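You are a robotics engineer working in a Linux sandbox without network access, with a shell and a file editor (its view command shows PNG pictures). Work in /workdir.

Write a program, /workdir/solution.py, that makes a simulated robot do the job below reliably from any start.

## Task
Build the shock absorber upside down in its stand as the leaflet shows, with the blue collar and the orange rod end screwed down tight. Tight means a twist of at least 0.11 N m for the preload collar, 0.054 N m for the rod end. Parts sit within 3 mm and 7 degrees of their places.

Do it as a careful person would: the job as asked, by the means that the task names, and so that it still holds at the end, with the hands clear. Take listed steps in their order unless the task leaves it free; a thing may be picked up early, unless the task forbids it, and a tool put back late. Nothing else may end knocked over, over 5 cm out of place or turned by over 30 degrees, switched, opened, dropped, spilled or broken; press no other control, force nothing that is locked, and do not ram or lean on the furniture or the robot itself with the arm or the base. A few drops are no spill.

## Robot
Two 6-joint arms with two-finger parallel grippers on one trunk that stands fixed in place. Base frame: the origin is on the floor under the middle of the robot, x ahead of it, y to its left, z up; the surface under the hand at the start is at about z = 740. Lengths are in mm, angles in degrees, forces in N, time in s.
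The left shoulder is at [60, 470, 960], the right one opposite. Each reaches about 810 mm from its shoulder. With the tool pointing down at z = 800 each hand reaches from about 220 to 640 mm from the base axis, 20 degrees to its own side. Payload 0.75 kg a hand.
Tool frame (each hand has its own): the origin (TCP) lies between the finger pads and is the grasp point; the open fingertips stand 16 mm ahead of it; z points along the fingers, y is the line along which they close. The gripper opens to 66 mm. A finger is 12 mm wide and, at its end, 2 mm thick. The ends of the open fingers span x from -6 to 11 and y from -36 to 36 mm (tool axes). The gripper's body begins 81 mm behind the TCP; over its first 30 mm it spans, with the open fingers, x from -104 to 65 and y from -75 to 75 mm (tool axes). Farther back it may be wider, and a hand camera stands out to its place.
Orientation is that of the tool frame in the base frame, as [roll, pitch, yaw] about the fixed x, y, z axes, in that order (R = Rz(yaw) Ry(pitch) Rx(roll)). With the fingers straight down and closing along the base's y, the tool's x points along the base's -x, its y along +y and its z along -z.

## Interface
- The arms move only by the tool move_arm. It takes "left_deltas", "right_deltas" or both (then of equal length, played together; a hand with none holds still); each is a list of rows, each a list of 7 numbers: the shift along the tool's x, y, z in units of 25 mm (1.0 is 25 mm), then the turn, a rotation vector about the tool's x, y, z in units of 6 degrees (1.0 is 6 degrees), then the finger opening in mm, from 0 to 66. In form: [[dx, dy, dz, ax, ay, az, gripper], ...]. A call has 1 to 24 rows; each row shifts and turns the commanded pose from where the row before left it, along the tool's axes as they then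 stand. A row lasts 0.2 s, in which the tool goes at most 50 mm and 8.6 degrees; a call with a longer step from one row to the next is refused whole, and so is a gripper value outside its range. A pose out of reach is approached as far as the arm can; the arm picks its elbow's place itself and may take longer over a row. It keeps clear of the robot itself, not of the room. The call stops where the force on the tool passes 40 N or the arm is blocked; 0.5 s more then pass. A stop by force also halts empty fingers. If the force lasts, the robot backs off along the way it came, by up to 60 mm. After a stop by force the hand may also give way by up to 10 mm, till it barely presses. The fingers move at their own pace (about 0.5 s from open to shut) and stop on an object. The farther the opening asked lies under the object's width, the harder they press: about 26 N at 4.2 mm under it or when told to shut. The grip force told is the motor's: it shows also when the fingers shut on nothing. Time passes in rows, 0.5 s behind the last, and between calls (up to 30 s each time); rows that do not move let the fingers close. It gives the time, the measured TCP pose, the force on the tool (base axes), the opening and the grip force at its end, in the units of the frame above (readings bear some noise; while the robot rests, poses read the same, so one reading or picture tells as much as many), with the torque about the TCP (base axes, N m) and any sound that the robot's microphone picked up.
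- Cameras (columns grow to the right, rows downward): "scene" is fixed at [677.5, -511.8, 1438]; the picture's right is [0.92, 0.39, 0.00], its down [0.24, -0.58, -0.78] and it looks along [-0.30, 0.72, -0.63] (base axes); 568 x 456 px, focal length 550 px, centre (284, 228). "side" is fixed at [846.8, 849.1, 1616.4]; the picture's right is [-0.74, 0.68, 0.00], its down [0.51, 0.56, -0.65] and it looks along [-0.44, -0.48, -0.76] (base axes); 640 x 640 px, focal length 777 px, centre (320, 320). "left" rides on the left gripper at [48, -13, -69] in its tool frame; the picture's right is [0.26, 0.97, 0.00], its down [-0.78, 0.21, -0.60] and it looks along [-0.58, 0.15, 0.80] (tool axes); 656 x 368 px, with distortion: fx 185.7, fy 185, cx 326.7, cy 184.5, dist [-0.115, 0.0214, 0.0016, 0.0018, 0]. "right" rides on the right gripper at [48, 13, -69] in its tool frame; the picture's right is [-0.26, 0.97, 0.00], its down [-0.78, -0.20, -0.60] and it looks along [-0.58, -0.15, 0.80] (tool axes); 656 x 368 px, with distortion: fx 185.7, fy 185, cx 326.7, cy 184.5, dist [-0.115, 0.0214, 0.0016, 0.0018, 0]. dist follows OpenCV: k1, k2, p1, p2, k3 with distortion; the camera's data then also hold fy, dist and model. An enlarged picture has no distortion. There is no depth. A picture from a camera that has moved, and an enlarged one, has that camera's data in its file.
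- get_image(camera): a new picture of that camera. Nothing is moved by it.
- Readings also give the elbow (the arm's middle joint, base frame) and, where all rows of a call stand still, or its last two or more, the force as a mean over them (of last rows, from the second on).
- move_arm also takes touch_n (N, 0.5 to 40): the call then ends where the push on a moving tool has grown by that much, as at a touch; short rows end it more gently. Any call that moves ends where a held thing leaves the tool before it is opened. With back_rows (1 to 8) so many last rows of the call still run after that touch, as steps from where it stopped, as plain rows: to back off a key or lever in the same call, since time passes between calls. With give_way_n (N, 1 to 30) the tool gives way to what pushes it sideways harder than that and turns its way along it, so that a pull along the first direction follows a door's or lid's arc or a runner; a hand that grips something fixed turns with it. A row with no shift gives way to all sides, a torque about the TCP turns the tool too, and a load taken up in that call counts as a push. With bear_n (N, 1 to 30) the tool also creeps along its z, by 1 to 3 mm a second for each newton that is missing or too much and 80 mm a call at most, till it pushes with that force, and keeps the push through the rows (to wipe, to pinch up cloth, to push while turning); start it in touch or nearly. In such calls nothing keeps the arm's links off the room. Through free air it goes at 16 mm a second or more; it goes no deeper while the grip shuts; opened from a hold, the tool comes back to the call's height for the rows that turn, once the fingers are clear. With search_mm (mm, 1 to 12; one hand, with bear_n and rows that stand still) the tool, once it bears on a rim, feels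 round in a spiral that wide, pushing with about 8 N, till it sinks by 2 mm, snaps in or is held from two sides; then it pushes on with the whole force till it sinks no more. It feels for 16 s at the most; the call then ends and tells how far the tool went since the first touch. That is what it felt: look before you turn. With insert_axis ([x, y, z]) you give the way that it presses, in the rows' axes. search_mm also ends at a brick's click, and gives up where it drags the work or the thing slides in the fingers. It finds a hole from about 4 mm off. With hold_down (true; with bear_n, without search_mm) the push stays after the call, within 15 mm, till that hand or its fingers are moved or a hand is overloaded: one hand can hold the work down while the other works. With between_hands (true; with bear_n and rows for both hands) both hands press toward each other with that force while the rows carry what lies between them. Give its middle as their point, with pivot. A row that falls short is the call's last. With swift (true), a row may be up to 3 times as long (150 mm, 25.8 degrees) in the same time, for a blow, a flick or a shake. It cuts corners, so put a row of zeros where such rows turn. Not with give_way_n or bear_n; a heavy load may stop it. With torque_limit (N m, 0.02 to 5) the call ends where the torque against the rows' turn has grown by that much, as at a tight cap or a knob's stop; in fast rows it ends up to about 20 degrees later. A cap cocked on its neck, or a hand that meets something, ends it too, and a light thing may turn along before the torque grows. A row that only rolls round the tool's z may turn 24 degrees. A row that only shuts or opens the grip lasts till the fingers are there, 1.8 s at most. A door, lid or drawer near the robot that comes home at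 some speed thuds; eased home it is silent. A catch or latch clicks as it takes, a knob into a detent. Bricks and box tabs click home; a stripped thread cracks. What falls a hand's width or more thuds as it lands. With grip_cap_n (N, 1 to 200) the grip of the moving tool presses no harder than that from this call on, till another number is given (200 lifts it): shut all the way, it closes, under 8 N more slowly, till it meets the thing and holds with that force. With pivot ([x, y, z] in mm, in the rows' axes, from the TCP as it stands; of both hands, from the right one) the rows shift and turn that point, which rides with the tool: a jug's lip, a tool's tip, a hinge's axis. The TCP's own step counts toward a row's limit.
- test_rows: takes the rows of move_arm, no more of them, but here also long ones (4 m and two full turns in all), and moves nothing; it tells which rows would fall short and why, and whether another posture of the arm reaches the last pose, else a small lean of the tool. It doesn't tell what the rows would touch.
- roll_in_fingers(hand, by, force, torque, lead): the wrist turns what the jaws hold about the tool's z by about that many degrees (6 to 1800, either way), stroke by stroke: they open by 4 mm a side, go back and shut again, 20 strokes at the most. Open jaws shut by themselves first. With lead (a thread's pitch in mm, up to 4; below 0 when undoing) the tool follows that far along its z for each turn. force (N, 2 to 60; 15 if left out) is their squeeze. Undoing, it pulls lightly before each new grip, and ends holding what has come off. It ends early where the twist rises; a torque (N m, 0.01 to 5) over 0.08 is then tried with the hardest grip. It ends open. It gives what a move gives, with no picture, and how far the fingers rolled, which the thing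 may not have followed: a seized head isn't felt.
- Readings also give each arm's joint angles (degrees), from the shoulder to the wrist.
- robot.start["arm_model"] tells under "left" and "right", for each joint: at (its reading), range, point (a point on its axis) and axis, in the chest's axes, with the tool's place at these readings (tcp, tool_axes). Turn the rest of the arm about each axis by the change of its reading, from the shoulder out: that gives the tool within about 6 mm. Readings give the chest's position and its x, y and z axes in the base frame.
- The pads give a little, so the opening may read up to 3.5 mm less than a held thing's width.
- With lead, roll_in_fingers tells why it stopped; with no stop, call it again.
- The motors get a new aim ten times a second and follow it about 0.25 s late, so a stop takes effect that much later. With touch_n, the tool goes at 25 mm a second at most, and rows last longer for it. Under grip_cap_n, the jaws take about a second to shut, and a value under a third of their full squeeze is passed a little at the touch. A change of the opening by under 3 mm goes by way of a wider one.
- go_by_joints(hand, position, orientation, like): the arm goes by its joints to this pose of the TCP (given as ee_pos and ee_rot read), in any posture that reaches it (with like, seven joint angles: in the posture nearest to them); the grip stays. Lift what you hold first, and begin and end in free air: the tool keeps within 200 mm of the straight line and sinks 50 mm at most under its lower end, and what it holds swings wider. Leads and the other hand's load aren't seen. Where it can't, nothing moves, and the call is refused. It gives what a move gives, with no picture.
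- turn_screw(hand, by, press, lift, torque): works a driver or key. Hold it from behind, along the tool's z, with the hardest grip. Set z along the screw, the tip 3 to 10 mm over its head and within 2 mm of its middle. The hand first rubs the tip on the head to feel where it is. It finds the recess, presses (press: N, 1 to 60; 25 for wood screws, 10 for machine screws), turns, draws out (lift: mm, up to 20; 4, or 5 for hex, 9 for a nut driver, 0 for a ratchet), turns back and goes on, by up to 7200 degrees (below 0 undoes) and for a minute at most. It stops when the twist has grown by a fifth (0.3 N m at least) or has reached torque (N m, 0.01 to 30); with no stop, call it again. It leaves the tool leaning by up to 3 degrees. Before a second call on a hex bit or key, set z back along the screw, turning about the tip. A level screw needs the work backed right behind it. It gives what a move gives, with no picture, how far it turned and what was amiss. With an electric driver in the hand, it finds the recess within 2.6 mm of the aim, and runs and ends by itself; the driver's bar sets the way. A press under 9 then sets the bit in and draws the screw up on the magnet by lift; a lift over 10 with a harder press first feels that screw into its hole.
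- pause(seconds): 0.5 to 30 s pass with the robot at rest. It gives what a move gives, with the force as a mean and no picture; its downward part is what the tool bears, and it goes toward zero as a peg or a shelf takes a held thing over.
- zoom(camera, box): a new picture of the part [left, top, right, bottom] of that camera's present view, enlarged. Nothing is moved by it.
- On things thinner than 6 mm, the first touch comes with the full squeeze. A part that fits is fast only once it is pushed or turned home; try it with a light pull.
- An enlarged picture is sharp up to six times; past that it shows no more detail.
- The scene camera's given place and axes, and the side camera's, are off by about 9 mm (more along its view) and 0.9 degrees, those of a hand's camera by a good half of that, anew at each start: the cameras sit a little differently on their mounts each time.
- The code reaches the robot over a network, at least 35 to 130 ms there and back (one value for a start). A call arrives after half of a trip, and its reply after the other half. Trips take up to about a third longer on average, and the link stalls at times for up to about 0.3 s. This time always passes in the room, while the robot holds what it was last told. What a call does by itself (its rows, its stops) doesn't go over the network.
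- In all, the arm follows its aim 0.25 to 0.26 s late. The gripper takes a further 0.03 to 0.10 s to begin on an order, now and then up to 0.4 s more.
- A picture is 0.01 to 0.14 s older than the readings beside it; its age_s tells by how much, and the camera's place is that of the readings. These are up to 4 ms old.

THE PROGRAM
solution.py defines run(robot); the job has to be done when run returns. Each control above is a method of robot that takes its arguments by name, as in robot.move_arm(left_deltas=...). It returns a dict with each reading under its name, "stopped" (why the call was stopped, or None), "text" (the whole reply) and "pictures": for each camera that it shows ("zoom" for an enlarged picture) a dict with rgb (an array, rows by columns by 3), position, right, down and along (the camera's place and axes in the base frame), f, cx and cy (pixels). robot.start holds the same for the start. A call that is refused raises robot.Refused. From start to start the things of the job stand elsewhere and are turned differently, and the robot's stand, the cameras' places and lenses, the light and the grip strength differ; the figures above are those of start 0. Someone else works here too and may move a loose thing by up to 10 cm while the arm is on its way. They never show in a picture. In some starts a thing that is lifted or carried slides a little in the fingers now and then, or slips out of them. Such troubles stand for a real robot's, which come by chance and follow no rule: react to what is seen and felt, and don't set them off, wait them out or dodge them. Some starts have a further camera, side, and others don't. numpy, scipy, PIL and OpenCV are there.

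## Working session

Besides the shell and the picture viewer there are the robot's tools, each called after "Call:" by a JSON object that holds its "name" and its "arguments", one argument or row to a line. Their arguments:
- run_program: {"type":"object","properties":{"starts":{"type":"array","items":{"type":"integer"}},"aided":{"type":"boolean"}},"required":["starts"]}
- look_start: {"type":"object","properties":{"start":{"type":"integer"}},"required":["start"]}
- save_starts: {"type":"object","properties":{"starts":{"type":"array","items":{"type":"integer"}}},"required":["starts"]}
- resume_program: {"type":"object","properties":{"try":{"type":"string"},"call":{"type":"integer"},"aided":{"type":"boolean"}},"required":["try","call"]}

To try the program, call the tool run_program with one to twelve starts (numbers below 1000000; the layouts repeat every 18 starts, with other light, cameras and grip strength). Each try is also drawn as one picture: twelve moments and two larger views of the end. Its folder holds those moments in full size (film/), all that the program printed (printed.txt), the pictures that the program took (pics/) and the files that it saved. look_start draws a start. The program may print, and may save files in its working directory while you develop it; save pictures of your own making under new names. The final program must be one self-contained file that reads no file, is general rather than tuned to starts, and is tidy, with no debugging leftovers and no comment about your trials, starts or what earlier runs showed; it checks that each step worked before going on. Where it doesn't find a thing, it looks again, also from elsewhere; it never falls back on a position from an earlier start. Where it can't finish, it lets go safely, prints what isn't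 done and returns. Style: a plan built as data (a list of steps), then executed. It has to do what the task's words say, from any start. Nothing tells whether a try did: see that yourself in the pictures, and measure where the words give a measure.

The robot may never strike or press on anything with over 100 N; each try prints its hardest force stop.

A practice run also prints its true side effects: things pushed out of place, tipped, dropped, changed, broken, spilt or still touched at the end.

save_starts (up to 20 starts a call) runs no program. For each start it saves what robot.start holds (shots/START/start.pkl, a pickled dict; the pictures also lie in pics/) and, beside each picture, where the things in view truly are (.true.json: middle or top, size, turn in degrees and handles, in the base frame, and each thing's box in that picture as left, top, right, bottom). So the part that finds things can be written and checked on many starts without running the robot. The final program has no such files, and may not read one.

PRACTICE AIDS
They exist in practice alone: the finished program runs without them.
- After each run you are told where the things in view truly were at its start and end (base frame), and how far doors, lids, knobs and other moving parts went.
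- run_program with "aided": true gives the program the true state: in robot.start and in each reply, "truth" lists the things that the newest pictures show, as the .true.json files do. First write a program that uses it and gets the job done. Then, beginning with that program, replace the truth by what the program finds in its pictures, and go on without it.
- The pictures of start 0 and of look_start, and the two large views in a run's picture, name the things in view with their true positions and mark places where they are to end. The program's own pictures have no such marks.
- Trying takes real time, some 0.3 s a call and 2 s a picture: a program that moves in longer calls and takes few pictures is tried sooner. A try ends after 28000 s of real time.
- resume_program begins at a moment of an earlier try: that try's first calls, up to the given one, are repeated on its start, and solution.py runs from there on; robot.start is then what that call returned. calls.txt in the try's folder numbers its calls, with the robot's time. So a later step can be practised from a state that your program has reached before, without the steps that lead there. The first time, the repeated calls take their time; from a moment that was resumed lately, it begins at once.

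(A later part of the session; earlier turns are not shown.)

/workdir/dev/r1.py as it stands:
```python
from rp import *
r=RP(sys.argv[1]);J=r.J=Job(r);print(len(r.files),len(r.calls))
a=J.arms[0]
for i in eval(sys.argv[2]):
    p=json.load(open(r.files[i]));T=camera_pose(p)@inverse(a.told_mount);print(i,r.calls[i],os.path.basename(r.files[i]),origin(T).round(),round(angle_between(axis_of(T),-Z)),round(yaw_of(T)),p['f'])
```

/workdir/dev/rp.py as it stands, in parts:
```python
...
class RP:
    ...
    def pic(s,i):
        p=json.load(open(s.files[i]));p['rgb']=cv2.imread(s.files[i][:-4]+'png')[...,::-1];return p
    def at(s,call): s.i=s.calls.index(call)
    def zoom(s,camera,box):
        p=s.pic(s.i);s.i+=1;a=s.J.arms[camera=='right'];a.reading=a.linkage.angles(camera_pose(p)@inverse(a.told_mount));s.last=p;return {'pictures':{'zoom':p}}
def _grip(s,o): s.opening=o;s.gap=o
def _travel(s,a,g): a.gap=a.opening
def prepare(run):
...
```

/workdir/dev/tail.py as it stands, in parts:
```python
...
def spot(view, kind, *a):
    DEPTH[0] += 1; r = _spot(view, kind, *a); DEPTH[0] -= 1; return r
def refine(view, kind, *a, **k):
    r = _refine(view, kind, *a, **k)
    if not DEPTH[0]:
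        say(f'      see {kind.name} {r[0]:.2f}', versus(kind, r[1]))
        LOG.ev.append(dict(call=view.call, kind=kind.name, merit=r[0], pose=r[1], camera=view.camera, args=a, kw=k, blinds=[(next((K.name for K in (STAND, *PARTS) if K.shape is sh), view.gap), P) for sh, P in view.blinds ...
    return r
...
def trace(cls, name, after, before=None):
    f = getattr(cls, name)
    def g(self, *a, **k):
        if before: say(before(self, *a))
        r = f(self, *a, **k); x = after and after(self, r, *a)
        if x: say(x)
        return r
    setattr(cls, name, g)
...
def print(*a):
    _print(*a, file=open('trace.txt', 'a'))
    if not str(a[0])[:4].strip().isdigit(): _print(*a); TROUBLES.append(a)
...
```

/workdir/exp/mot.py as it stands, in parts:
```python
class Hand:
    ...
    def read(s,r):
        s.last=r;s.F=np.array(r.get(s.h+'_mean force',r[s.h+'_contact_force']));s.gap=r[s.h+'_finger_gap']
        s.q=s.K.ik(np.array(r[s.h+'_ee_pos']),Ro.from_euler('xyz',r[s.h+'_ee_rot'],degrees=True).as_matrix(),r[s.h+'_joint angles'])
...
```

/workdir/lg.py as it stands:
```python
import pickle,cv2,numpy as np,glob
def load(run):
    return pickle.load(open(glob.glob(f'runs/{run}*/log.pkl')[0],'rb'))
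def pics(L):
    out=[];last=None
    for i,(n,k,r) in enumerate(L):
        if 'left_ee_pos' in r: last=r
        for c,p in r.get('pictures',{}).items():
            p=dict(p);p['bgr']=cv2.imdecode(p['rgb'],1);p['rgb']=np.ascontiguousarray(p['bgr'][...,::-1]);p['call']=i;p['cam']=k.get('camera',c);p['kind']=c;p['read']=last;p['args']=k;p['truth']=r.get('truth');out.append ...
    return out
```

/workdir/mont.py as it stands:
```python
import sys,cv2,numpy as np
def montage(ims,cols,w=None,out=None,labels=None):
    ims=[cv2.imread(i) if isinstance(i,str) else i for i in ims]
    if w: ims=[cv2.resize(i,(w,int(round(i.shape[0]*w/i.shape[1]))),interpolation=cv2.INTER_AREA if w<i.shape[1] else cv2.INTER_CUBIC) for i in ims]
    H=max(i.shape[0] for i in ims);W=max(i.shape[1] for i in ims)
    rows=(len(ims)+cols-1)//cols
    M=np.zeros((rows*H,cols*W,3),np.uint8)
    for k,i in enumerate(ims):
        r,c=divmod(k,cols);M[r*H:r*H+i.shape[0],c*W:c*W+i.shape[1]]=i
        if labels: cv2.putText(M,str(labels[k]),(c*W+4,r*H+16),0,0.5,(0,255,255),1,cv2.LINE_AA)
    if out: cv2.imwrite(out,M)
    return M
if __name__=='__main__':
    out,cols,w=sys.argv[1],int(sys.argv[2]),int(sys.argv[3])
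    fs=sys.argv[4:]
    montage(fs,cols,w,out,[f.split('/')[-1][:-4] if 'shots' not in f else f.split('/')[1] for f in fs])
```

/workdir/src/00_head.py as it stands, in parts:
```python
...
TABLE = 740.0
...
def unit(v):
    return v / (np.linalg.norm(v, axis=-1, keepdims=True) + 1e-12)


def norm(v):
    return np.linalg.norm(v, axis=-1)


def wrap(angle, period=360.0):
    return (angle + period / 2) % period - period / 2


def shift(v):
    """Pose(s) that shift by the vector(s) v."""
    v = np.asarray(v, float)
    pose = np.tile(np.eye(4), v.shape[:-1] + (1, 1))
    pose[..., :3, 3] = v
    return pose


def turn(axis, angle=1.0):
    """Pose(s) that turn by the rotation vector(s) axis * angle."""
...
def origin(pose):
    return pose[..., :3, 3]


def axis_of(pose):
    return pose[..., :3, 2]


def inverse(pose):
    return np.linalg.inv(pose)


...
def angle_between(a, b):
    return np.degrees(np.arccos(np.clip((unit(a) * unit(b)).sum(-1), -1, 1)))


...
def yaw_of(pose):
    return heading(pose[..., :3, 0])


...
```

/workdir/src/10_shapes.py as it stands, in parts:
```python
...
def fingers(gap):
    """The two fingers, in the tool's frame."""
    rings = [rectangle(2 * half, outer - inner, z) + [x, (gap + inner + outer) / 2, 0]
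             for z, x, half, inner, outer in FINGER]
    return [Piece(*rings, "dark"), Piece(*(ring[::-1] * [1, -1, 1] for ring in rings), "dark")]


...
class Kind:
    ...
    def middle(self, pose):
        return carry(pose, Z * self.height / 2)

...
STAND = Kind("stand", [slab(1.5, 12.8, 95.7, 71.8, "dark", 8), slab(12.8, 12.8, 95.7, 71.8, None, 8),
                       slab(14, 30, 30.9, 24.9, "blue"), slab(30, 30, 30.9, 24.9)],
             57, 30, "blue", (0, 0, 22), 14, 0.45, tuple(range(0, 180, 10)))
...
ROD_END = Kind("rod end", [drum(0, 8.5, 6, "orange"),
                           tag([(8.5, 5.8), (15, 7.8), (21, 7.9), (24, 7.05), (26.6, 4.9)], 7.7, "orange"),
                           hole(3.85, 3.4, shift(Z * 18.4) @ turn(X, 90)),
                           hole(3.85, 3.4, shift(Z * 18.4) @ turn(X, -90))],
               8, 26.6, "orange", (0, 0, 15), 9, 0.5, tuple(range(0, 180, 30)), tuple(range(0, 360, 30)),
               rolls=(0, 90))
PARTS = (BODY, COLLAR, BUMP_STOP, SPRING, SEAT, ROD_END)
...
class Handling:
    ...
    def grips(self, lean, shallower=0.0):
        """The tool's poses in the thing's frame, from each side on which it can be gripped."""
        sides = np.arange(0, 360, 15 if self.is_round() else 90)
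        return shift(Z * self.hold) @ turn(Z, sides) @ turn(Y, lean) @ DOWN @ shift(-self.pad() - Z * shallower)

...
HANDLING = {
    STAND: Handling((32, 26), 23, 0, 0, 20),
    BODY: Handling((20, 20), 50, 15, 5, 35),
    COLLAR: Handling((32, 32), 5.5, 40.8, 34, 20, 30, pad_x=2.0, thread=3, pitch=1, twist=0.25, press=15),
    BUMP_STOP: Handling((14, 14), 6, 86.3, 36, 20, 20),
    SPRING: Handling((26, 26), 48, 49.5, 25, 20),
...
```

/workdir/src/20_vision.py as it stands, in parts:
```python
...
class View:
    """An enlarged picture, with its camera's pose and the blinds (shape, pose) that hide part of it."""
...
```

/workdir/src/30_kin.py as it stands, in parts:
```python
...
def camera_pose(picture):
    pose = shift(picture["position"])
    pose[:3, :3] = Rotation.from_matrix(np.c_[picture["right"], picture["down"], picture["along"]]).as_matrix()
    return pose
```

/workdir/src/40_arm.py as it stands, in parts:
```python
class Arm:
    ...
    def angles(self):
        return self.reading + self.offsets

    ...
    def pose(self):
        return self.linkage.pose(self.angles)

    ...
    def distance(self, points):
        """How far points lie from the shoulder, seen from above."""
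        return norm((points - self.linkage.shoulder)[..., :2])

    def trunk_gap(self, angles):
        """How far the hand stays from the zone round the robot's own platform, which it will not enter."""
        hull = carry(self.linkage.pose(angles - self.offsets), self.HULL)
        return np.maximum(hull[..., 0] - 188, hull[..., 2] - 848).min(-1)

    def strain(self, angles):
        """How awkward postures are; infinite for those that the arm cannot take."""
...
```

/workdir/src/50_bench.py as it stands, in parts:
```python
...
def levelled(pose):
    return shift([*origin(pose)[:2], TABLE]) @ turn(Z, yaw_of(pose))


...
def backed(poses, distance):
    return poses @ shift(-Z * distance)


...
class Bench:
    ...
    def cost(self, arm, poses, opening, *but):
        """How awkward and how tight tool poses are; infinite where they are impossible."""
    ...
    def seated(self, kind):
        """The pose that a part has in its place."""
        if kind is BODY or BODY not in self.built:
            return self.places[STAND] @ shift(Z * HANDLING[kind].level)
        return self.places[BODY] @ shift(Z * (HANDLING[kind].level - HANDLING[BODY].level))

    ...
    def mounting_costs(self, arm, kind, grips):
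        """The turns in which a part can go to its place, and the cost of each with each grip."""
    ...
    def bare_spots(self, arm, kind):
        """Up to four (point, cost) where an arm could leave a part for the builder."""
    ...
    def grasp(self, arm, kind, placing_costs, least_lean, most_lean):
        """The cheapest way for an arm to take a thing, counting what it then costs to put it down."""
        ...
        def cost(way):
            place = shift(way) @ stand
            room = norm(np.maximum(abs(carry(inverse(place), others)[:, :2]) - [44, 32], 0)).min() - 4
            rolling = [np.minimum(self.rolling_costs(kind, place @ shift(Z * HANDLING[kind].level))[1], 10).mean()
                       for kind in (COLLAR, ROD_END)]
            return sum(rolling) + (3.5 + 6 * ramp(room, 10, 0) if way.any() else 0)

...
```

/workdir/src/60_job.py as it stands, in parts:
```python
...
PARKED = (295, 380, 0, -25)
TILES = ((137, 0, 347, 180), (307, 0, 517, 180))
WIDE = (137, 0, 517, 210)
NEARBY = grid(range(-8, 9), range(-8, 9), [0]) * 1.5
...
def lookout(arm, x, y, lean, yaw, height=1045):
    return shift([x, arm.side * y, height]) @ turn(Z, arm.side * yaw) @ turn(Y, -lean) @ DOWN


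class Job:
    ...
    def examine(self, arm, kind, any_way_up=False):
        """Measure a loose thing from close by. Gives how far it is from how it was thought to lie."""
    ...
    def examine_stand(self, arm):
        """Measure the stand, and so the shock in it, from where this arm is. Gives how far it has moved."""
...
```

```bash
cd /workdir/dev; export OMP_NUM_THREADS=1 OPENBLAS_NUM_THREADS=1; python - <<'EOF'
s=open('rp.py').read()
s=s.replace("        p=s.pic(s.i);s.i+=1;","""        F={WIDE:270.,TILES[0]:318.8,TILES[1]:321.8,(207,90,447,230):455.6};F={k:v*s.f0/455.6 for k,v in F.items()};f=lambda:json.load(open(s.files[s.i]))['f']
        if tuple(box) in F:
            while abs(f()-F[tuple(box)])>3: s.i+=1
        elif min(abs(f()-v) for v in F.values())<2: s.i-=1
        p=s.pic(s.i);s.i+=1;""").replace(";s.i=0\n",";s.i=0;s.f0=json.load(open(s.files[0]))['f']\n")
open('rp.py','w').write(s)
EOF
python rp.py 031_start139
cat > r2.py <<'EOF'
from rp import *
r,J,B=prepare('031_start139');a=J.arms[0]
B.places[STAND]=shift([457,29,TABLE])@turn(Z,95)
for k in PARTS[:5]: B.places[k]=B.seated(k);B.built.append(k)
H=HANDLING[ROD_END]
def show():
    k=ROD_END;print('place',k.middle(B.places[k]),yaw_of(B.places[k]),angle_between(axis_of(B.places[k]),Z))
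    d=B.grasp(a,k,B.mounting_costs,0,0);m=B.mounting_costs(a,k,H.grips(0)[:1])[1];i=B.grasp(a,k,B.resting_costs,0,60)
    print('direct',d.cost,'mount',m.min(),'indirect',i.cost);print(m.ravel())
show()
r.at(544);print(J.examine_stand(a),origin(B.places[STAND]));show()
r.at(603);print(J.examine(a,ROD_END,True));show()
EOF
python r2.py
```

```text
Traceback (most recent call last):
  File "/workdir/dev/rp.py", line 31, in <module>
    r,J,B=prepare(sys.argv[1]);print(r.calls[r.i],[a.offsets for a in J.arms])
          ~~~~~~~^^^^^^^^^^^^^
  File "/workdir/dev/rp.py", line 24, in prepare
    J.calibrate();J.survey();B=J.bench
                  ~~~~~~~~^^
  File "/workdir/src/60_job.py", line 90, in survey
    views += [arm.view(box) for box in TILES]
              ~~~~~~~~^^^^^
  File "/workdir/src/40_arm.py", line 217, in view
    picture = self.robot.zoom(camera=self.hand, box=[int(edge) for edge in box])["pictures"]["zoom"]
              ~~~~~~~~~~~~~~~^^^^^^^^^^^^^^^^^^^^^^^^^^^^^^^^^^^^^^^^^^^^^^^^^^^
  File "/workdir/dev/rp.py", line 16, in zoom
    while abs(f()-F[tuple(box)])>3: s.i+=1
              ~^^
  File "/workdir/dev/rp.py", line 14, in <lambda>
    F={WIDE:270.,TILES[0]:318.8,TILES[1]:321.8,(207,90,447,230):455.6};F={k:v*s.f0/455.6 for k,v in F.items()};f=lambda:json.load(open(s.files[s.i]))['f']
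                                                                                                                                       ~~~~~~~^^^^^
IndexError: list index out of range
Traceback (most recent call last):
  File "/workdir/dev/r2.py", line 2, in <module>
    r,J,B=prepare('031_start139');a=J.arms[0]
          ~~~~~~~^^^^^^^^^^^^^^^^
  File "/workdir/dev/rp.py", line 24, in prepare
    J.calibrate();J.survey();B=J.bench
                  ~~~~~~~~^^
  File "/workdir/src/60_job.py", line 90, in survey
    views += [arm.view(box) for box in TILES]
              ~~~~~~~~^^^^^
  File "/workdir/src/40_arm.py", line 217, in view
    picture = self.robot.zoom(camera=self.hand, box=[int(edge) for edge in box])["pictures"]["zoom"]
              ~~~~~~~~~~~~~~~^^^^^^^^^^^^^^^^^^^^^^^^^^^^^^^^^^^^^^^^^^^^^^^^^^^
  File "/workdir/dev/rp.py", line 16, in zoom
    while abs(f()-F[tuple(box)])>3: s.i+=1
              ~^^
  File "/workdir/dev/rp.py", line 14, in <lambda>
    F={WIDE:270.,TILES[0]:318.8,TILES[1]:321.8,(207,90,447,230):455.6};F={k:v*s.f0/455.6 for k,v in F.items()};f=lambda:json.load(open(s.files[s.i]))['f']
                                                                                                                                       ~~~~~~~^^^^^
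IndexError: list index out of range
```

```bash
cd /workdir/dev; export OMP_NUM_THREADS=1 OPENBLAS_NUM_THREADS=1; python - <<'EOF'
s=open('rp.py').read()
s=s.replace("def _travel(s,a,g): a.gap=a.opening","def _travel(s,a,g): a.gap=a.opening;o=s.arms[a is s.arms[0]];o.reading=o.linkage.angles(lookout(o,*PARKED,height=1090))")
open('rp.py','w').write(s)
EOF
python rp.py 031_start139;python r2.py
```

```text
85 [array([ 0.37, -0.24,  0.23, -2.8 , -1.85, -0.65]), array([-0.21, -0.25,  0.61, -1.29,  1.29,  0.12])]
stand [464.79   5.08 755.  ] 102.22136021333758
holder [ 438.05 -156.86  750.5 ] -91.00834949262148
leaflet [403.94 418.87 872.5 ] -86.22527345508396
shock body [ 472.46 -109.98  803.5 ] -3.195019994227498
coil spring [378.27  55.04 772.  ] -19.935982548567893
preload collar [ 320.28 -136.38  744.5 ] 166.05311993997088
rod end [330.45  -3.87 753.3 ] 164.91943190785832
spring seat [ 496.12 -323.57  746.  ] -67.14026410707768
bump stop [ 445.03 -318.53  745.25] -85.65764197906236
place [330.45  -3.87 753.3 ] 164.91943190785832 0.00011459665254114654
direct 3.515228866569651 mount 3.4239965721251555 indirect 0.21433296227732201
[3.9  4.1  6.84 7.05 6.86 7.04 6.87 7.03 6.88  inf  inf  inf  inf  inf  inf  inf  inf  inf  inf  inf  inf 3.42 3.56 3.72]
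6.929074171125553 [459.52  22.54 741.37]
place [330.45  -3.87 753.3 ] 164.91943190785832 0.00011459665254114654
direct inf mount inf indirect 0.21433296227732201
[inf inf inf inf inf inf inf inf inf inf inf inf inf inf inf inf inf inf inf inf inf inf inf inf]Traceback (most recent call last):
  File "/workdir/dev/r2.py", line 12, in <module>
    r.at(603);print(J.examine(a,ROD_END,True));show()
                    ~~~~~~~~~^^^^^^^^^^^^^^^^
  File "/workdir/src/60_job.py", line 137, in examine
    if not self.recognise(kind, [arm.view(WIDE)]):
                                 ~~~~~~~~^^^^^^
  File "/workdir/src/40_arm.py", line 217, in view
    picture = self.robot.zoom(camera=self.hand, box=[int(edge) for edge in box])["pictures"]["zoom"]
              ~~~~~~~~~~~~~~~^^^^^^^^^^^^^^^^^^^^^^^^^^^^^^^^^^^^^^^^^^^^^^^^^^^
  File "/workdir/dev/rp.py", line 16, in zoom
    while abs(f()-F[tuple(box)])>3: s.i+=1
              ~^^
  File "/workdir/dev/rp.py", line 14, in <lambda>
    F={WIDE:270.,TILES[0]:318.8,TILES[1]:321.8,(207,90,447,230):455.6};F={k:v*s.f0/455.6 for k,v in F.items()};f=lambda:json.load(open(s.files[s.i]))['f']
                                                                                                                                       ~~~~~~~^^^^^
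IndexError: list index out of range
```

```bash
cd /workdir/dev; export OMP_NUM_THREADS=1 OPENBLAS_NUM_THREADS=1; cat standpath.py; ls ../runs | grep -E "start(13|31|49|67|85|103|121|139)$"; cat > r3.py <<'EOF'
from rp import *
r,J,B=prepare(sys.argv[1]);a=J.arms[0];a.gap=40
P=B.places[STAND]
for i in range(*eval(sys.argv[2])):
    r.i=i;p=r.pic(i);a.reading=a.linkage.angles(camera_pose(p)@inverse(a.told_mount))
    if norm(origin(a.pose-P)[:2])>70: continue
    v=View(p,a.pose@a.mount,[(fingers(40),a.pose)]);s,Q=refine(v,STAND,[P],np.array([5,5,3,.03,.03,10]),4,NEARBY)
    if s<.5:
        s2,Q2=spot(v,STAND)
        if s2>s: s,Q=s2,Q2
    if s>.4: P=levelled(Q)
    print(r.calls[i],origin(a.pose).round(),f'{s:.2f}',origin(Q).round(1),round(yaw_of(Q)),round(a.distance(origin(Q))))
EOF
python r3.py 031_start139 46,142
```

```text
from lib import *
for d in sorted(glob.glob(f'/workdir/runs/{sys.argv[1]}_start*')):
    L=pickle.load(open(d+'/log.pkl','rb'));o=[];last=None
    steps=[(int(l[:4]),l.split('STEP')[1].split('  t=')[0]) for l in open(d+'/trace.txt') if ' STEP ' in l]
    T=[(i,np.r_[t['centre'][:2],t['yaw']]) for i,l in enumerate(L) for t in l[2].get('truth',[]) if t['name']=='shock stand']
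    for c,w in steps[4:]:
        v=[t for i,t in T if i<=c][-1]-T[0][1];o.append(f'{norm(v[:2]):.0f}/{wrap(v[2]):.0f}')
    print(d[-8:],*o)
023_start67
025_start85
027_start85
028_start121
031_start139
85 [461.  29. 864.] 0.96 [467.1   6.4 741.3] 102 617
88 [464.  13. 802.] 0.92 [467.6   6.4 741.3] 102 617
92 [468.   7. 775.] 0.90 [467.6   6.7 741.2] 102 617
99 [445.  52. 844.] 0.96 [448.7  31.4 741.2] 101 586
111 [415. -26. 826.] 0.58 [399.3 115.2 728. ] 102 491
428 [362.  87. 885.] 0.80 [459.1  25.3 740.3] 94 598Traceback (most recent call last):
  File "/workdir/dev/r3.py", line 12, in <module>
    print(r.calls[i],origin(a.pose).round(),f'{s:.2f}',origin(Q).round(1),round(yaw_of(Q)),round(a.distance(origin(Q))))
                                                       ~~~~~~^^^
  File "/workdir/src/00_head.py", line 65, in origin
    return pose[..., :3, 3]
           ~~~~^^^^^^^^^^^^
TypeError: 'NoneType' object is not subscriptable
```

```bash
cd /workdir/dev; export OMP_NUM_THREADS=1 OPENBLAS_NUM_THREADS=1; rm ../runs/031_start147/rp.pkl; python r1.py 031_start147 "range(135,255)" | cut -d' ' -f1,2,4- | paste - - 
```

```text
237 237	135 483 [390.  88. 912.] 4 117 549.2
136 487 [383. 108. 895.] 4 117 609.7	137 495 [382. 107. 868.] 4 117 609.7
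138 501 [391.  92. 925.] 4 118 536.1	139 502 [391.  91. 925.] 4 118 564.1
140 508 [254.  21. 855.] 5 -154 583.2	141 511 [253.  14. 800.] 6 -160 603.8
142 515 [251.  13. 770.] 5 -157 611.2	143 517 [252.  14. 769.] 5 -157 611.2
144 519 [252.  13. 800.] 5 -157 611.9	145 521 [264.  10. 803.] 6 -154 611.9
146 531 [267.  17. 863.] 5 -153 582.6	147 534 [265.   9. 797.] 5 -156 603.0
148 544 [263.   7. 770.] 5 -156 611.2	149 546 [262.   7. 770.] 5 -156 611.2
150 548 [262.   6. 804.] 5 -155 611.2	151 550 [264.  11. 804.] 5 -154 611.9
152 563 [266.  17. 860.] 5 -154 581.9	153 566 [266.  12. 799.] 5 -153 603.0
154 573 [263.  11. 769.] 5 -156 612.7	155 575 [264.  11. 770.] 5 -156 612.7
156 577 [264.  12. 805.] 6 -157 611.9	157 579 [264.   9. 803.] 6 -154 612.7
158 588 [267.  17. 864.] 5 -153 581.2	159 591 [263.   9. 799.] 6 -155 605.3
160 597 [263.   9. 772.] 6 -157 611.9	161 602 [263.  10. 769.] 5 -155 612.7
162 604 [263.  10. 801.] 5 -155 612.7	163 606 [264.  10. 803.] 5 -153 612.7
164 615 [267.  17. 862.] 5 -153 582.6	165 618 [265.   8. 801.] 5 -156 602.3
166 628 [263.   7. 771.] 5 -155 611.2	167 630 [262.   6. 771.] 5 -155 611.2
168 632 [262.   6. 806.] 5 -155 611.2	169 634 [263.   5. 805.] 5 -154 611.2
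170 644 [267.  11. 861.] 6 -154 584.6	171 647 [265.   5. 802.] 5 -156 601.6
172 658 [264.   2. 772.] 5 -159 611.2	173 663 [263.   3. 770.] 5 -154 611.2
174 665 [264.   3. 801.] 5 -154 611.2	175 667 [264.   6. 804.] 5 -153 611.2
176 676 [267.  12. 860.] 6 -153 583.2	177 679 [265.   3. 803.] 5 -156 603.0
178 684 [262.   2. 770.] 5 -155 611.9	179 686 [263.   2. 772.] 5 -154 611.2
180 688 [264.   2. 803.] 5 -154 611.2	181 690 [263.  -0. 802.] 6 -154 611.2
182 697 [266.   4. 862.] 5 -153 584.6	183 700 [264.  -2. 803.] 5 -155 600.1
184 704 [260.  -6. 770.] 5 -156 611.9	185 706 [261.  -5. 770.] 5 -156 611.9
186 708 [261.  -5. 801.] 5 -155 611.9	187 710 [263.   1. 803.] 6 -154 611.9
188 719 [267.   6. 862.] 6 -154 583.2	189 722 [265.   1. 804.] 5 -156 600.9
190 731 [263.  -4. 772.] 5 -156 611.9	191 741 [263.  -3. 768.] 4 -155 612.7
192 743 [263.  -3. 800.] 4 -155 612.7	193 745 [264.   1. 802.] 6 177 611.9
194 759 [265.  -7. 844.] 5 27 588.8	195 762 [263.  -6. 798.] 4 25 601.6
196 766 [260.  -9. 766.] 4 26 610.4	197 776 [259. -10. 767.] 4 26 610.4
198 778 [259.  -8. 799.] 4 26 610.4	199 782 [403. 109. 922.] 4 177 610.4
200 783 [403. 109. 922.] 4 177 456.0	201 784 [403. 109. 922.] 4 177 553.4
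202 788 [382. 110. 906.] 4 177 609.7	203 802 [382. 110. 895.] 4 177 609.7
204 813 [380.  86. 925.] 4 87 457.7	205 814 [380.  86. 925.] 4 87 567.3
206 817 [381. 110. 917.] 4 -88 527.6	207 820 [381. 110. 910.] 4 -88 504.1
208 821 [381. 110. 910.] 4 -88 606.7	209 836 [382. 109. 895.] 4 141 563.5
210 837 [382. 109. 895.] 4 141 611.2	211 848 [381. 110. 894.] 4 141 564.1
212 849 [382. 110. 893.] 4 141 610.4	213 858 [382. 109. 893.] 4 141 565.4
214 859 [381. 109. 893.] 4 141 611.2	215 867 [381. 109. 892.] 4 140 564.1
216 868 [381. 109. 892.] 4 140 611.2	217 878 [381. 109. 893.] 4 140 562.8
218 879 [381. 109. 893.] 4 140 611.9	219 889 [380. 110. 891.] 4 141 563.5
220 890 [380. 110. 891.] 4 141 611.2	221 900 [381. 108. 892.] 4 140 562.2
222 901 [381. 108. 892.] 4 140 611.2	223 911 [380. 111. 892.] 4 139 566.7
224 912 [380. 111. 892.] 4 139 611.2	225 922 [383. 108. 891.] 4 140 558.4
226 923 [383. 108. 891.] 4 140 610.4	227 933 [381. 111. 891.] 4 140 564.1
228 934 [381. 111. 891.] 4 140 610.4	229 942 [382. 107. 890.] 4 34 509.8
230 945 [381. 107. 890.] 4 19 476.6	231 949 [381. 108. 890.] 4 15 469.3
232 953 [381. 108. 890.] 4 7 461.1	233 957 [382. 108. 890.] 4 5 461.1
234 960 [382. 108. 890.] 4 2 461.9	235 967 [360. 103. 923.] 4 17 467.2
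236 968 [360. 103. 923.] 4 17 572.6	Traceback (most recent call last):
  File "/workdir/dev/r1.py", line 5, in <module>
    p=json.load(open(r.files[i]));T=camera_pose(p)@inverse(a.told_mount);print(i,r.calls[i],os.path.basename(r.files[i]),origin(T).round(),round(angle_between(axis_of(T),-Z)),round(yaw_of(T)),p['f'])
                     ~~~~~~~^^^
IndexError: list index out of range
```

```bash
cd /workdir/dev; export OMP_NUM_THREADS=1 OPENBLAS_NUM_THREADS=1; cat > r2.py <<'EOF'
from rp import *
r,J,B=prepare('031_start147');a=J.arms[0];print(a.offsets)
B.places[STAND]=shift([380,110,TABLE])@turn(Z,60)
for k in PARTS[:5]: B.places[k]=B.seated(k);B.built.append(k)
H=HANDLING[ROD_END]
def show():
    k=ROD_END;print('place',k.middle(B.places[k]),yaw_of(B.places[k]),angle_between(axis_of(B.places[k]),Z))
    d=B.grasp(a,k,B.mounting_costs,0,0);m=B.mounting_costs(a,k,H.grips(0)[:1])[1];i=B.grasp(a,k,B.resting_costs,0,60)
    print('direct',d.cost,'mount',m.min(),'indirect',i.cost)
    tools=B.places[k]@H.grips(0)
    for st in (tools, backed(tools, 25), backed(tools, 90)): q=a.linkage.angles(st);print(B.cost(a,st,30,k),a.trunk_gap(q),a.strain(q),q[:,5],q[:,4])
    print(B.bare_spots(a,k))
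show();B.places[ROD_END]=shift([263,8,TABLE])@turn(Z,25);show();print(a.linkage.low,a.linkage.high)
EOF
python r2.py
```

```text
[ 1.79 -1.26  2.1  -4.2  -0.76  0.48]
place [249.65  13.49 753.3 ] 59.08407140630135 0.00011459347208369784
direct inf mount 0.11289745994801821 indirect 5.107349619565576
[inf inf inf inf] [-10.77 -11.24 -10.78 -14.54] [inf inf inf inf] [-126.48  143.44   53.43  -36.49] [55.22 55.2  55.32 55.33]
[inf inf inf inf] [-7.22 -1.88 -7.77 -4.9 ] [inf inf inf inf] [-126.48  143.44   53.43  -36.49] [58.29 58.27 58.38 58.4 ]
[0.72 0.92 0.13 0.07] [26.05 28.02 26.97 27.97] [0.72 0.92 0.13 0.07] [-126.48  143.44   53.43  -36.49] [67.14 67.12 67.22 67.24]
[(array([260.,  15., 740.]), np.float64(0.05227995409922708)), (array([310.,  15., 740.]), np.float64(0.30182610660364284)), (array([260.,  85., 740.]), np.float64(0.4353491212475069)), (array([285., 130., 740.]), np.float64(0.6828441495043954))]
place [263.    8.  753.3] 25.0 0.00011459665254114654
direct 0.46555811806722747 mount 0.11289745994801821 indirect 0.478479939598764
[ inf  inf 0.35  inf] [ -2.9  -11.03   2.16 -11.04] [ inf  inf 0.35  inf] [-91.22 178.72  88.66  -1.28] [56.99 56.91 57.   57.08]
[ inf  inf 0.35 0.01] [-1.05  5.33 16.59  5.72] [ inf  inf 0.35 0.01] [-91.22 178.72  88.66  -1.28] [60.   59.92 60.01 60.09]
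[0.38  inf 0.35 0.01] [41.48 31.51 41.39 31.64] [0.38  inf 0.35 0.01] [-91.22 178.72  88.66  -1.28] [68.74 68.67 68.75 68.82]
[(array([265.,  10., 740.]), np.float64(0.01414213562373095)), (array([315.,  15., 740.]), np.float64(0.26420129723974684)), (array([260.,  60., 740.]), np.float64(0.3345064074880773)), (array([260., 110., 740.]), np.float64(0.5102205405508484))]
[-175.   -182.77   -9.24 -175.   -105.03 -175.  ] [175.    -8.77 166.76 175.   125.97 175.  ]
```

```bash
cd /workdir/dev; export OMP_NUM_THREADS=1 OPENBLAS_NUM_THREADS=1; cat > creep.py <<'EOF'
from lib import *
for d in sorted(sum([glob.glob(f'/workdir/runs/{b}_start*') for b in sys.argv[1:]],[])):
    L=pickle.load(open(d+'/log.pkl','rb'));o=[];lines=open(d+'/trace.txt').read().split('\n')
    T=[(i,np.r_[t['centre'][:2],t['yaw']]) for i,l in enumerate(L) for t in l[2].get('truth',[]) if t['name']=='shock stand']
    at=lambda c:[t for i,t in T if i<=c][-1];on=0
    for l in lines:
        if 'STEP screw' in l: on=1;b=at(int(l[:4]));u=unit(b[:2]-[60,470]);o.append(f'|| d{norm(b[:2]-[60,470]):.0f} m{norm((b-T[0][1])[:2]):.0f}:')
        elif on and ('wind' in l or 'STEP' in l):
            v=at(int(l[:4]))-b;o.append(f'{v[:2]@u:.0f},{v[0]*-u[1]+v[1]*u[0]:.0f}'+(f' y{wrap(v[2]):.0f}' if 'STEP' in l else ''));on='STEP' not in l
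    print(d[-3:],*o)
EOF
python creep.py 028 029 030
```

```text
108 || d374 m0: 0,0 0,0 0,0 0,0 -1,0 -5,1 -8,4 -13,6 -17,8 y-15 || d357 m19: 0,0 0,0 0,0 0,0 0,0 0,0 0,0 0,0 0,0 0,0 0,0 -1,-1 y-2
110
111
112 || d523 m62: 0,0 0,0 0,0 0,0 3,2 2,1 y-4 || d525 m62: 0,0 0,0 0,0 0,0 0,0 0,0 0,0 0,0 0,0 0,0 1,1 1,1 y0
113 || d540 m0: 4,0 4,0 6,1 7,2 7,3 y-10 || d547 m7: 0,0 0,0 0,0 0,0 0,0 0,0 0,0 0,0 0,0 0,0 0,0 -1,-1 y-2
114 || d424 m0: 1,1 1,1 1,1 1,1 1,-0 0,0 y-5 || d424 m0: 0,0 0,0 0,0 0,0 0,0 0,0 0,0 0,0 0,0 0,0 0,0 -1,0 y-2
116 || d449 m0: 0,0 0,0 0,0 1,1 1,1 1,2 1,3 y-3 || d449 m3: 0,0 0,0 0,0 0,0 0,0 0,0 0,0 0,0 0,0 0,0 0,0 0,0 y-1
118 || d430 m0: 0,0 0,0 1,1 0,0 -1,1 y-4 || d430 m1: 0,0 0,0 0,0 0,0 0,0 0,0 0,0 0,0 0,0 0,0 -1,-1 y-2
119 || d455 m0: 0,0 -1,1 0,0 0,0 1,1 -0,1 y-3 || d455 m1: 0,0 0,0 0,0 0,0 0,0 0,0 0,0 0,0 0,0 0,0 0,0 0,0 0,0 y-3
121 || d578 m35: 0,0 2,1 2,1 8,1 8,1 8,2 6,2 y-7 || d584 m29: 0,0 0,0 0,0 0,0 0,0 0,0 0,0 0,0 0,0 0,0 0,0 0,0 y0
122 || d493 m50: 0,0 0,0 0,0 0,0 0,0 1,0 1,1 y-4 || d494 m49: 0,0 0,0 0,0 1,-1 1,-1 1,-1 1,-1 1,-1 1,-1 1,-1 1,-1 1,-1 y0
123 || d505 m0: 2,1 2,1 3,1 4,1 4,2 y-7 || d508 m4: 0,0 0,0 0,0 0,0 0,0 0,0 0,0 0,0 0,0 0,0 0,0 -1,-1 y-1
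105 || d505 m0: 0,0 0,0 0,0 0,0 0,0 y-4 || d505 m0: 0,0 0,0 0,0 0,0 0,0 0,0 0,0 0,0 0,0 0,0 0,0 -1,-0 y-3
106 || d470 m0: -1,-1 -1,-1 -1,-1 -1,-1 -2,1 y-4 || d468 m2: 0,0 0,0 0,0 0,0 0,0 0,0 0,0 0,0 0,0 0,0 0,0 -1,-1 y-3
107
108 || d374 m0: 1,1 2,1 2,1 2,0 2,1 1,2 y-4 || d375 m2: 0,0 0,0 0,0 0,0 0,0 0,0 0,0 0,0 0,0 0,0 0,0 -1,0 y-2
109 || d569 m0: -1,-0 -1,1 -1,1 0,0 2,1 2,1 y-4 || d571 m2: 0,0 0,0 0,0 0,0 0,0 0,0 0,0 0,0 0,0 0,0 0,0 0,0 1,1 y-1
110 || d508 m0: 1,1 1,1 1,1 1,1 2,2 2,2 y-5 || d511 m3: 0,0 0,0 0,0 0,0 0,0 0,0 0,0 0,0 0,0 0,0 0,0 0,0 0,0 y0
111 || d475 m0: 0,0 3,0 3,0 3,0 3,0 8,1 8,2 7,2 y-3 || d482 m7: 0,0 0,0 0,0 0,0 0,0 0,0 0,0 0,0 0,0 0,0 0,0 0,0 y-1
115 || d475 m0: 0,0 1,1 1,1 1,1 0,0 y-3 || d475 m0: 0,0 0,0 0,0 1,1 1,1 1,1 1,1 1,1 1,1 1,1 1,1 1,1 y0
117 || d564 m0: 2,0 3,1 3,1 5,2 5,2 y-5 || d569 m5: 0,0 0,0 0,0 0,0 0,0 0,0 0,0 0,0 0,0 0,0 0,0 0,0 y-1
120 || d488 m0: 0,0 0,0 0,0 1,1 -1,1 y-4
122 || d497 m30: 1,-1 1,-1 1,-1 1,-1 1,0 0,0 y-6 || d497 m30: 0,0 0,0 0,0 0,0 0,0 0,0 0,0 0,0 0,0 0,0 0,0 -1,-1 y-2
t96 || d424 m0: 0,0 0,0 0,0 4,0 4,1 8,1 7,1 y-7 || d431 m7: 0,0 0,0 0,0 0,0 0,0 0,0 0,0 0,0 0,0 0,0 0,0 0,0 y-1
124 || d470 m0: 0,0 0,0 0,0 0,0 0,0 0,0 y-2 || d470 m0: 0,0 0,0 0,0 0,0 0,0 0,0 0,0 0,0 0,0 0,0 0,0 0,0 y0
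125 || d407 m31: 0,0 4,0 3,-0 3,-1 3,-0 4,0 y-6 || d411 m35: 0,0 0,0 0,0 0,0 0,0 0,0 0,0 0,0 0,0 0,0 0,0 0,0 0,0 y-1
126 || d374 m0: 0,0 4,2 4,2 4,2 4,2 1,2 -2,4 y-9 || d372 m4: 0,0 0,0 0,0 0,0 0,0 0,0 0,0 0,0 0,0 0,0 0,0 0,0 y0
127 || d568 m1: 0,0 1,-1 1,-1 1,0 1,0 y-3 || d569 m1: 0,0 0,0 0,0 0,0 0,0 0,0 0,0 0,0 0,0 0,0 0,0 0,0 0,0 y0
128 || d508 m0: 0,0 0,0 0,0 0,0 0,0 -1,0 y-2 || d507 m1: 0,0 0,0 0,0 0,0 0,0 0,0 0,0 0,0 0,0 0,0 0,0 1,1 0,0 y-2
129 || d474 m0: 1,-1 1,-1 0,0 1,-1 1,-1 0,0 y-2 || d474 m0: 0,0 0,0 0,0 0,0 0,0 0,0 0,0 0,0 0,0 0,0 0,0 0,0 0,0 y0
130 || d538 m35: 0,0 2,1 3,-0 4,1 4,1 4,2 y-6 || d542 m36: 0,0 0,0 0,0 0,0 0,0 0,0 0,0 0,0 0,0 0,0 0,0 0,0 y-1
131 || d540 m0: 1,1 1,1 0,0 1,-0 1,1 y-5 || d541 m1: 0,0 0,0 0,0 0,0 0,0 0,0 0,0 0,0 0,0 0,0 0,0 y0
132 || d424 m0: 1,-0 1,-0 1,-0 1,-0 2,0 1,1 y-7 || d424 m1: 0,0 0,0 0,0 0,0 0,0 0,0 0,0 0,0 0,0 0,0 0,0 -1,-1 y-2
133 || d475 m0: 0,0 0,0 0,0 1,1 1,1 y-3 || d476 m1: 0,0 0,0 0,0 0,0 0,0 0,0 0,0 0,0 0,0 0,0 0,0 -2,-0 y-5
134 || d449 m0: 0,0 0,0 0,0 0,0 -1,1 y-4 || d448 m1: 0,0 0,0 0,0 0,0 0,0 0,0 0,0 0,0 0,0 0,0 0,0 0,0 y0
137 || d455 m0: 0,0 1,1 0,0 3,1 3,1 2,1 y-3 || d457 m2: 0,0 0,0 0,0 0,0 0,0 0,0 0,0 0,0 0,0 0,0 0,0 0,0 y-1
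```

```bash
cd /workdir/dev; cat ed.py; cat d6.py; grep -n "stand" ../runs/028_start112/trace.txt | sed -n 15,40p | cut -c1-200; grep -n "drag" -B3 -A4 ../runs/028_start121/trace.txt | cut -c1-200
```

```text
def sub(f,*pairs):
    import glob
    f=glob.glob('/workdir/src/'+f+'*')[0] if '/' not in f else f
    s=open(f).read()
    for a,b in pairs:
        assert a in s,(f,a);s=s.replace(a,b)
    open(f,'w').write(s)
def block(f,start,end,new):
    import glob
    f=glob.glob('/workdir/src/'+f+'*')[0]
    s=open(f).read();a=s.index(start);b=s.index(end,a+1) if end else len(s)
    open(f,'w').write(s[:a]+new+s[b:])
from mock import *
rng=np.random.default_rng(int(sys.argv[1]))
_c=Job.take
def tk(s,k): g=_c(s,k);SEQ.append(desc(g)) if k is KK else 0;return g
Job.take=tk
CASES=((BODY,turn(X,90)@turn(Z,40)),(BODY,turn(X,90)),(BODY,turn(X,90)@turn(Z,100)),(SEAT,FLIP),(SEAT,FLIP),(SPRING,turn(X,90)),(BUMP_STOP,turn(X,90)),(ROD_END,turn(X,90)),(ROD_END,turn(X,97)))
if len(sys.argv)>2: CASES=CASES[:3]*3
for k,R in CASES:
    SEQ=[];KK=k
    def prep(J,B):
        for p in PARTS[:PARTS.index(k)]: B.places[p]=B.seated(p);B.built.append(p)
        free=B.CELLS[(B.room>30)&(B.CELLS[:,0]>280)&(B.CELLS[:,0]<480)&(abs(B.CELLS[:,1])<250)&~np.any([B.over(k,B.CELLS,40) for k in B.places],0)];c=free[rng.integers(len(free))]
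        B.places[k]=B.rested(k,shift(c+Z*6)@turn(Z,rng.uniform(0,360))@R@shift(-Z*k.height/2))
    PLAN[:]=[Step('up',Job.raise_hands),Step(k.name,Job.mount,(k,))]
    go(rng.integers(18),prep);print('   ',k.name,SEQ,flush=True)
54:  88       see stand 0.00 none
55:  89     recognise stand False [444.2 137.9 756.1] y74.4 t0.0 | err [34.2 55.9  1.1] y72 t0
56:bring the stand within reach: the stand is not where it was
57:  90     grasp stand 0.5 left direct=True lean 10 q [-45. -31.  59.  10.  66.  57.]
59:  92       see stand 0.00 none
60:  93     recognise stand True [407.9  87.7 755. ] y72.7 t0.0 | err [-2.1  5.7  0. ] y72 t0
61:  93     grasp stand 0.1 left direct=True lean 0 q [-48. -32.  62.   0.  60.  59.]
63:  95       see stand 0.99 [407.5  87.7 756.2] y72.7 t0.1 | err [-2.5  5.7  1.2] y72 t0
64:  95     grasp stand 0.1 left direct=True lean 0 q [-48. -33.  62.   0.  60.  59.]
66:  98       see stand 0.98 [407.7  87.5 756.5] y72.8 t0.3 | err [-2.3  5.5  1.5] y72 t0
69: 104       see stand 0.94 [407.5  87.5 756.4] y72.7 t0.3 | err [-2.5  5.5  1.4] y72 t0
74: 109       see stand 0.97 [407.6  88.1 756.1] y72.7 t0.0 | err [-2.4  6.1  1.1] y72 t0
75: 109 STEP put the shock body into the stand  t=195 real=454 cpu=55
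97: 130       see stand 0.91 [407.3  88.7 756.2] y72.8 t0.0 | err [-2.7  6.7  1.2] y72 t0
106: 140     leave shock body rel 0.0 z 813.0 stand 72.0
108: 146       see stand 0.64 [407.7  87.9 756. ] y72.7 t0.0 | err [-2.3  5.9  1. ] y72 t0
131: 166       see stand 0.97 [407.   88.1 755.4] y72.6 t0.0 | err [-3.   6.1  0.4] y72 t0
142: 193     leave preload collar rel -153.0 z 788.0 stand 72.0
144: 199       see stand 0.70 [407.6  87.1 755.4] y72.7 t0.0 | err [-2.4  5.1  0.4] y72 t0
148: 202       see stand 0.95 [408.   86.9 755.1] y72.6 t0.0 | err [-2.   4.9  0.1] y72 t0
149: 205       see stand 0.87 [407.5  87.7 755.7] y72.6 t0.0 | err [-2.5  5.7  0.7] y72 t0
153: 212     wind False 0 rel -102.0 z 787.0 stand 72.0 gap 30.7 -151:-0.00/2 -41:0.03/5 69:0.05/3 160:0.01/6
154: 216       see stand 0.91 [407.5  87.8 755.9] y72.6 t0.0 | err [-2.5  5.8  0.9] y72 t0
158: 223     wind False 310 rel -50.0 z 786.0 stand 72.0 gap 29.9 -149:-0.04/1 -40:0.06/3 69:0.02/4 160:-0.02/3
159: 227       see stand 0.93 [407.3  87.9 755.6] y72.5 t0.0 | err [-2.7  5.9  0.6] y72 t0
163: 234     wind False 620 rel 0.0 z 785.0 stand 72.0 gap 30.7 -150:0.03/1 -41:0.05/0 69:0.05/-0 160:-0.03/0
57- 101       see stand 0.93 [466.3   5.3 756.3] y102.1 t0.1 | err [ 1.3 -5.7  1.3] y103 t0
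58- 103       settle [-0.2  1.2 -1. ] [1.  0.4 0.4] [ 0.1 -0.5  0.9] ang 0.4 F-4
59- 104       grip left 0 -> 24.6
60: 104       drag from [466.5   5.2 777.8]
61: 108       drag [-18.   31.2   0. ] to [447.6  34.8 777.8]
62- 111       see stand 0.97 [447.2  35.1 756.3] y102.1 t0.0 | err [ 1.2 -4.9  1.3] y103 t0
63- 111 STEP put the shock body into the stand  t=201 real=380 cpu=52
64- 111     grasp shock body 3.3 right direct=True lean 25 q [ 43. -43.  80. -11.  29.  22.]
65- 116     travel right [ 437. -129.  890.] err [-0.8  0.3 -7.4] q [ 45. -56.  86. -10.  37.  21.]
```

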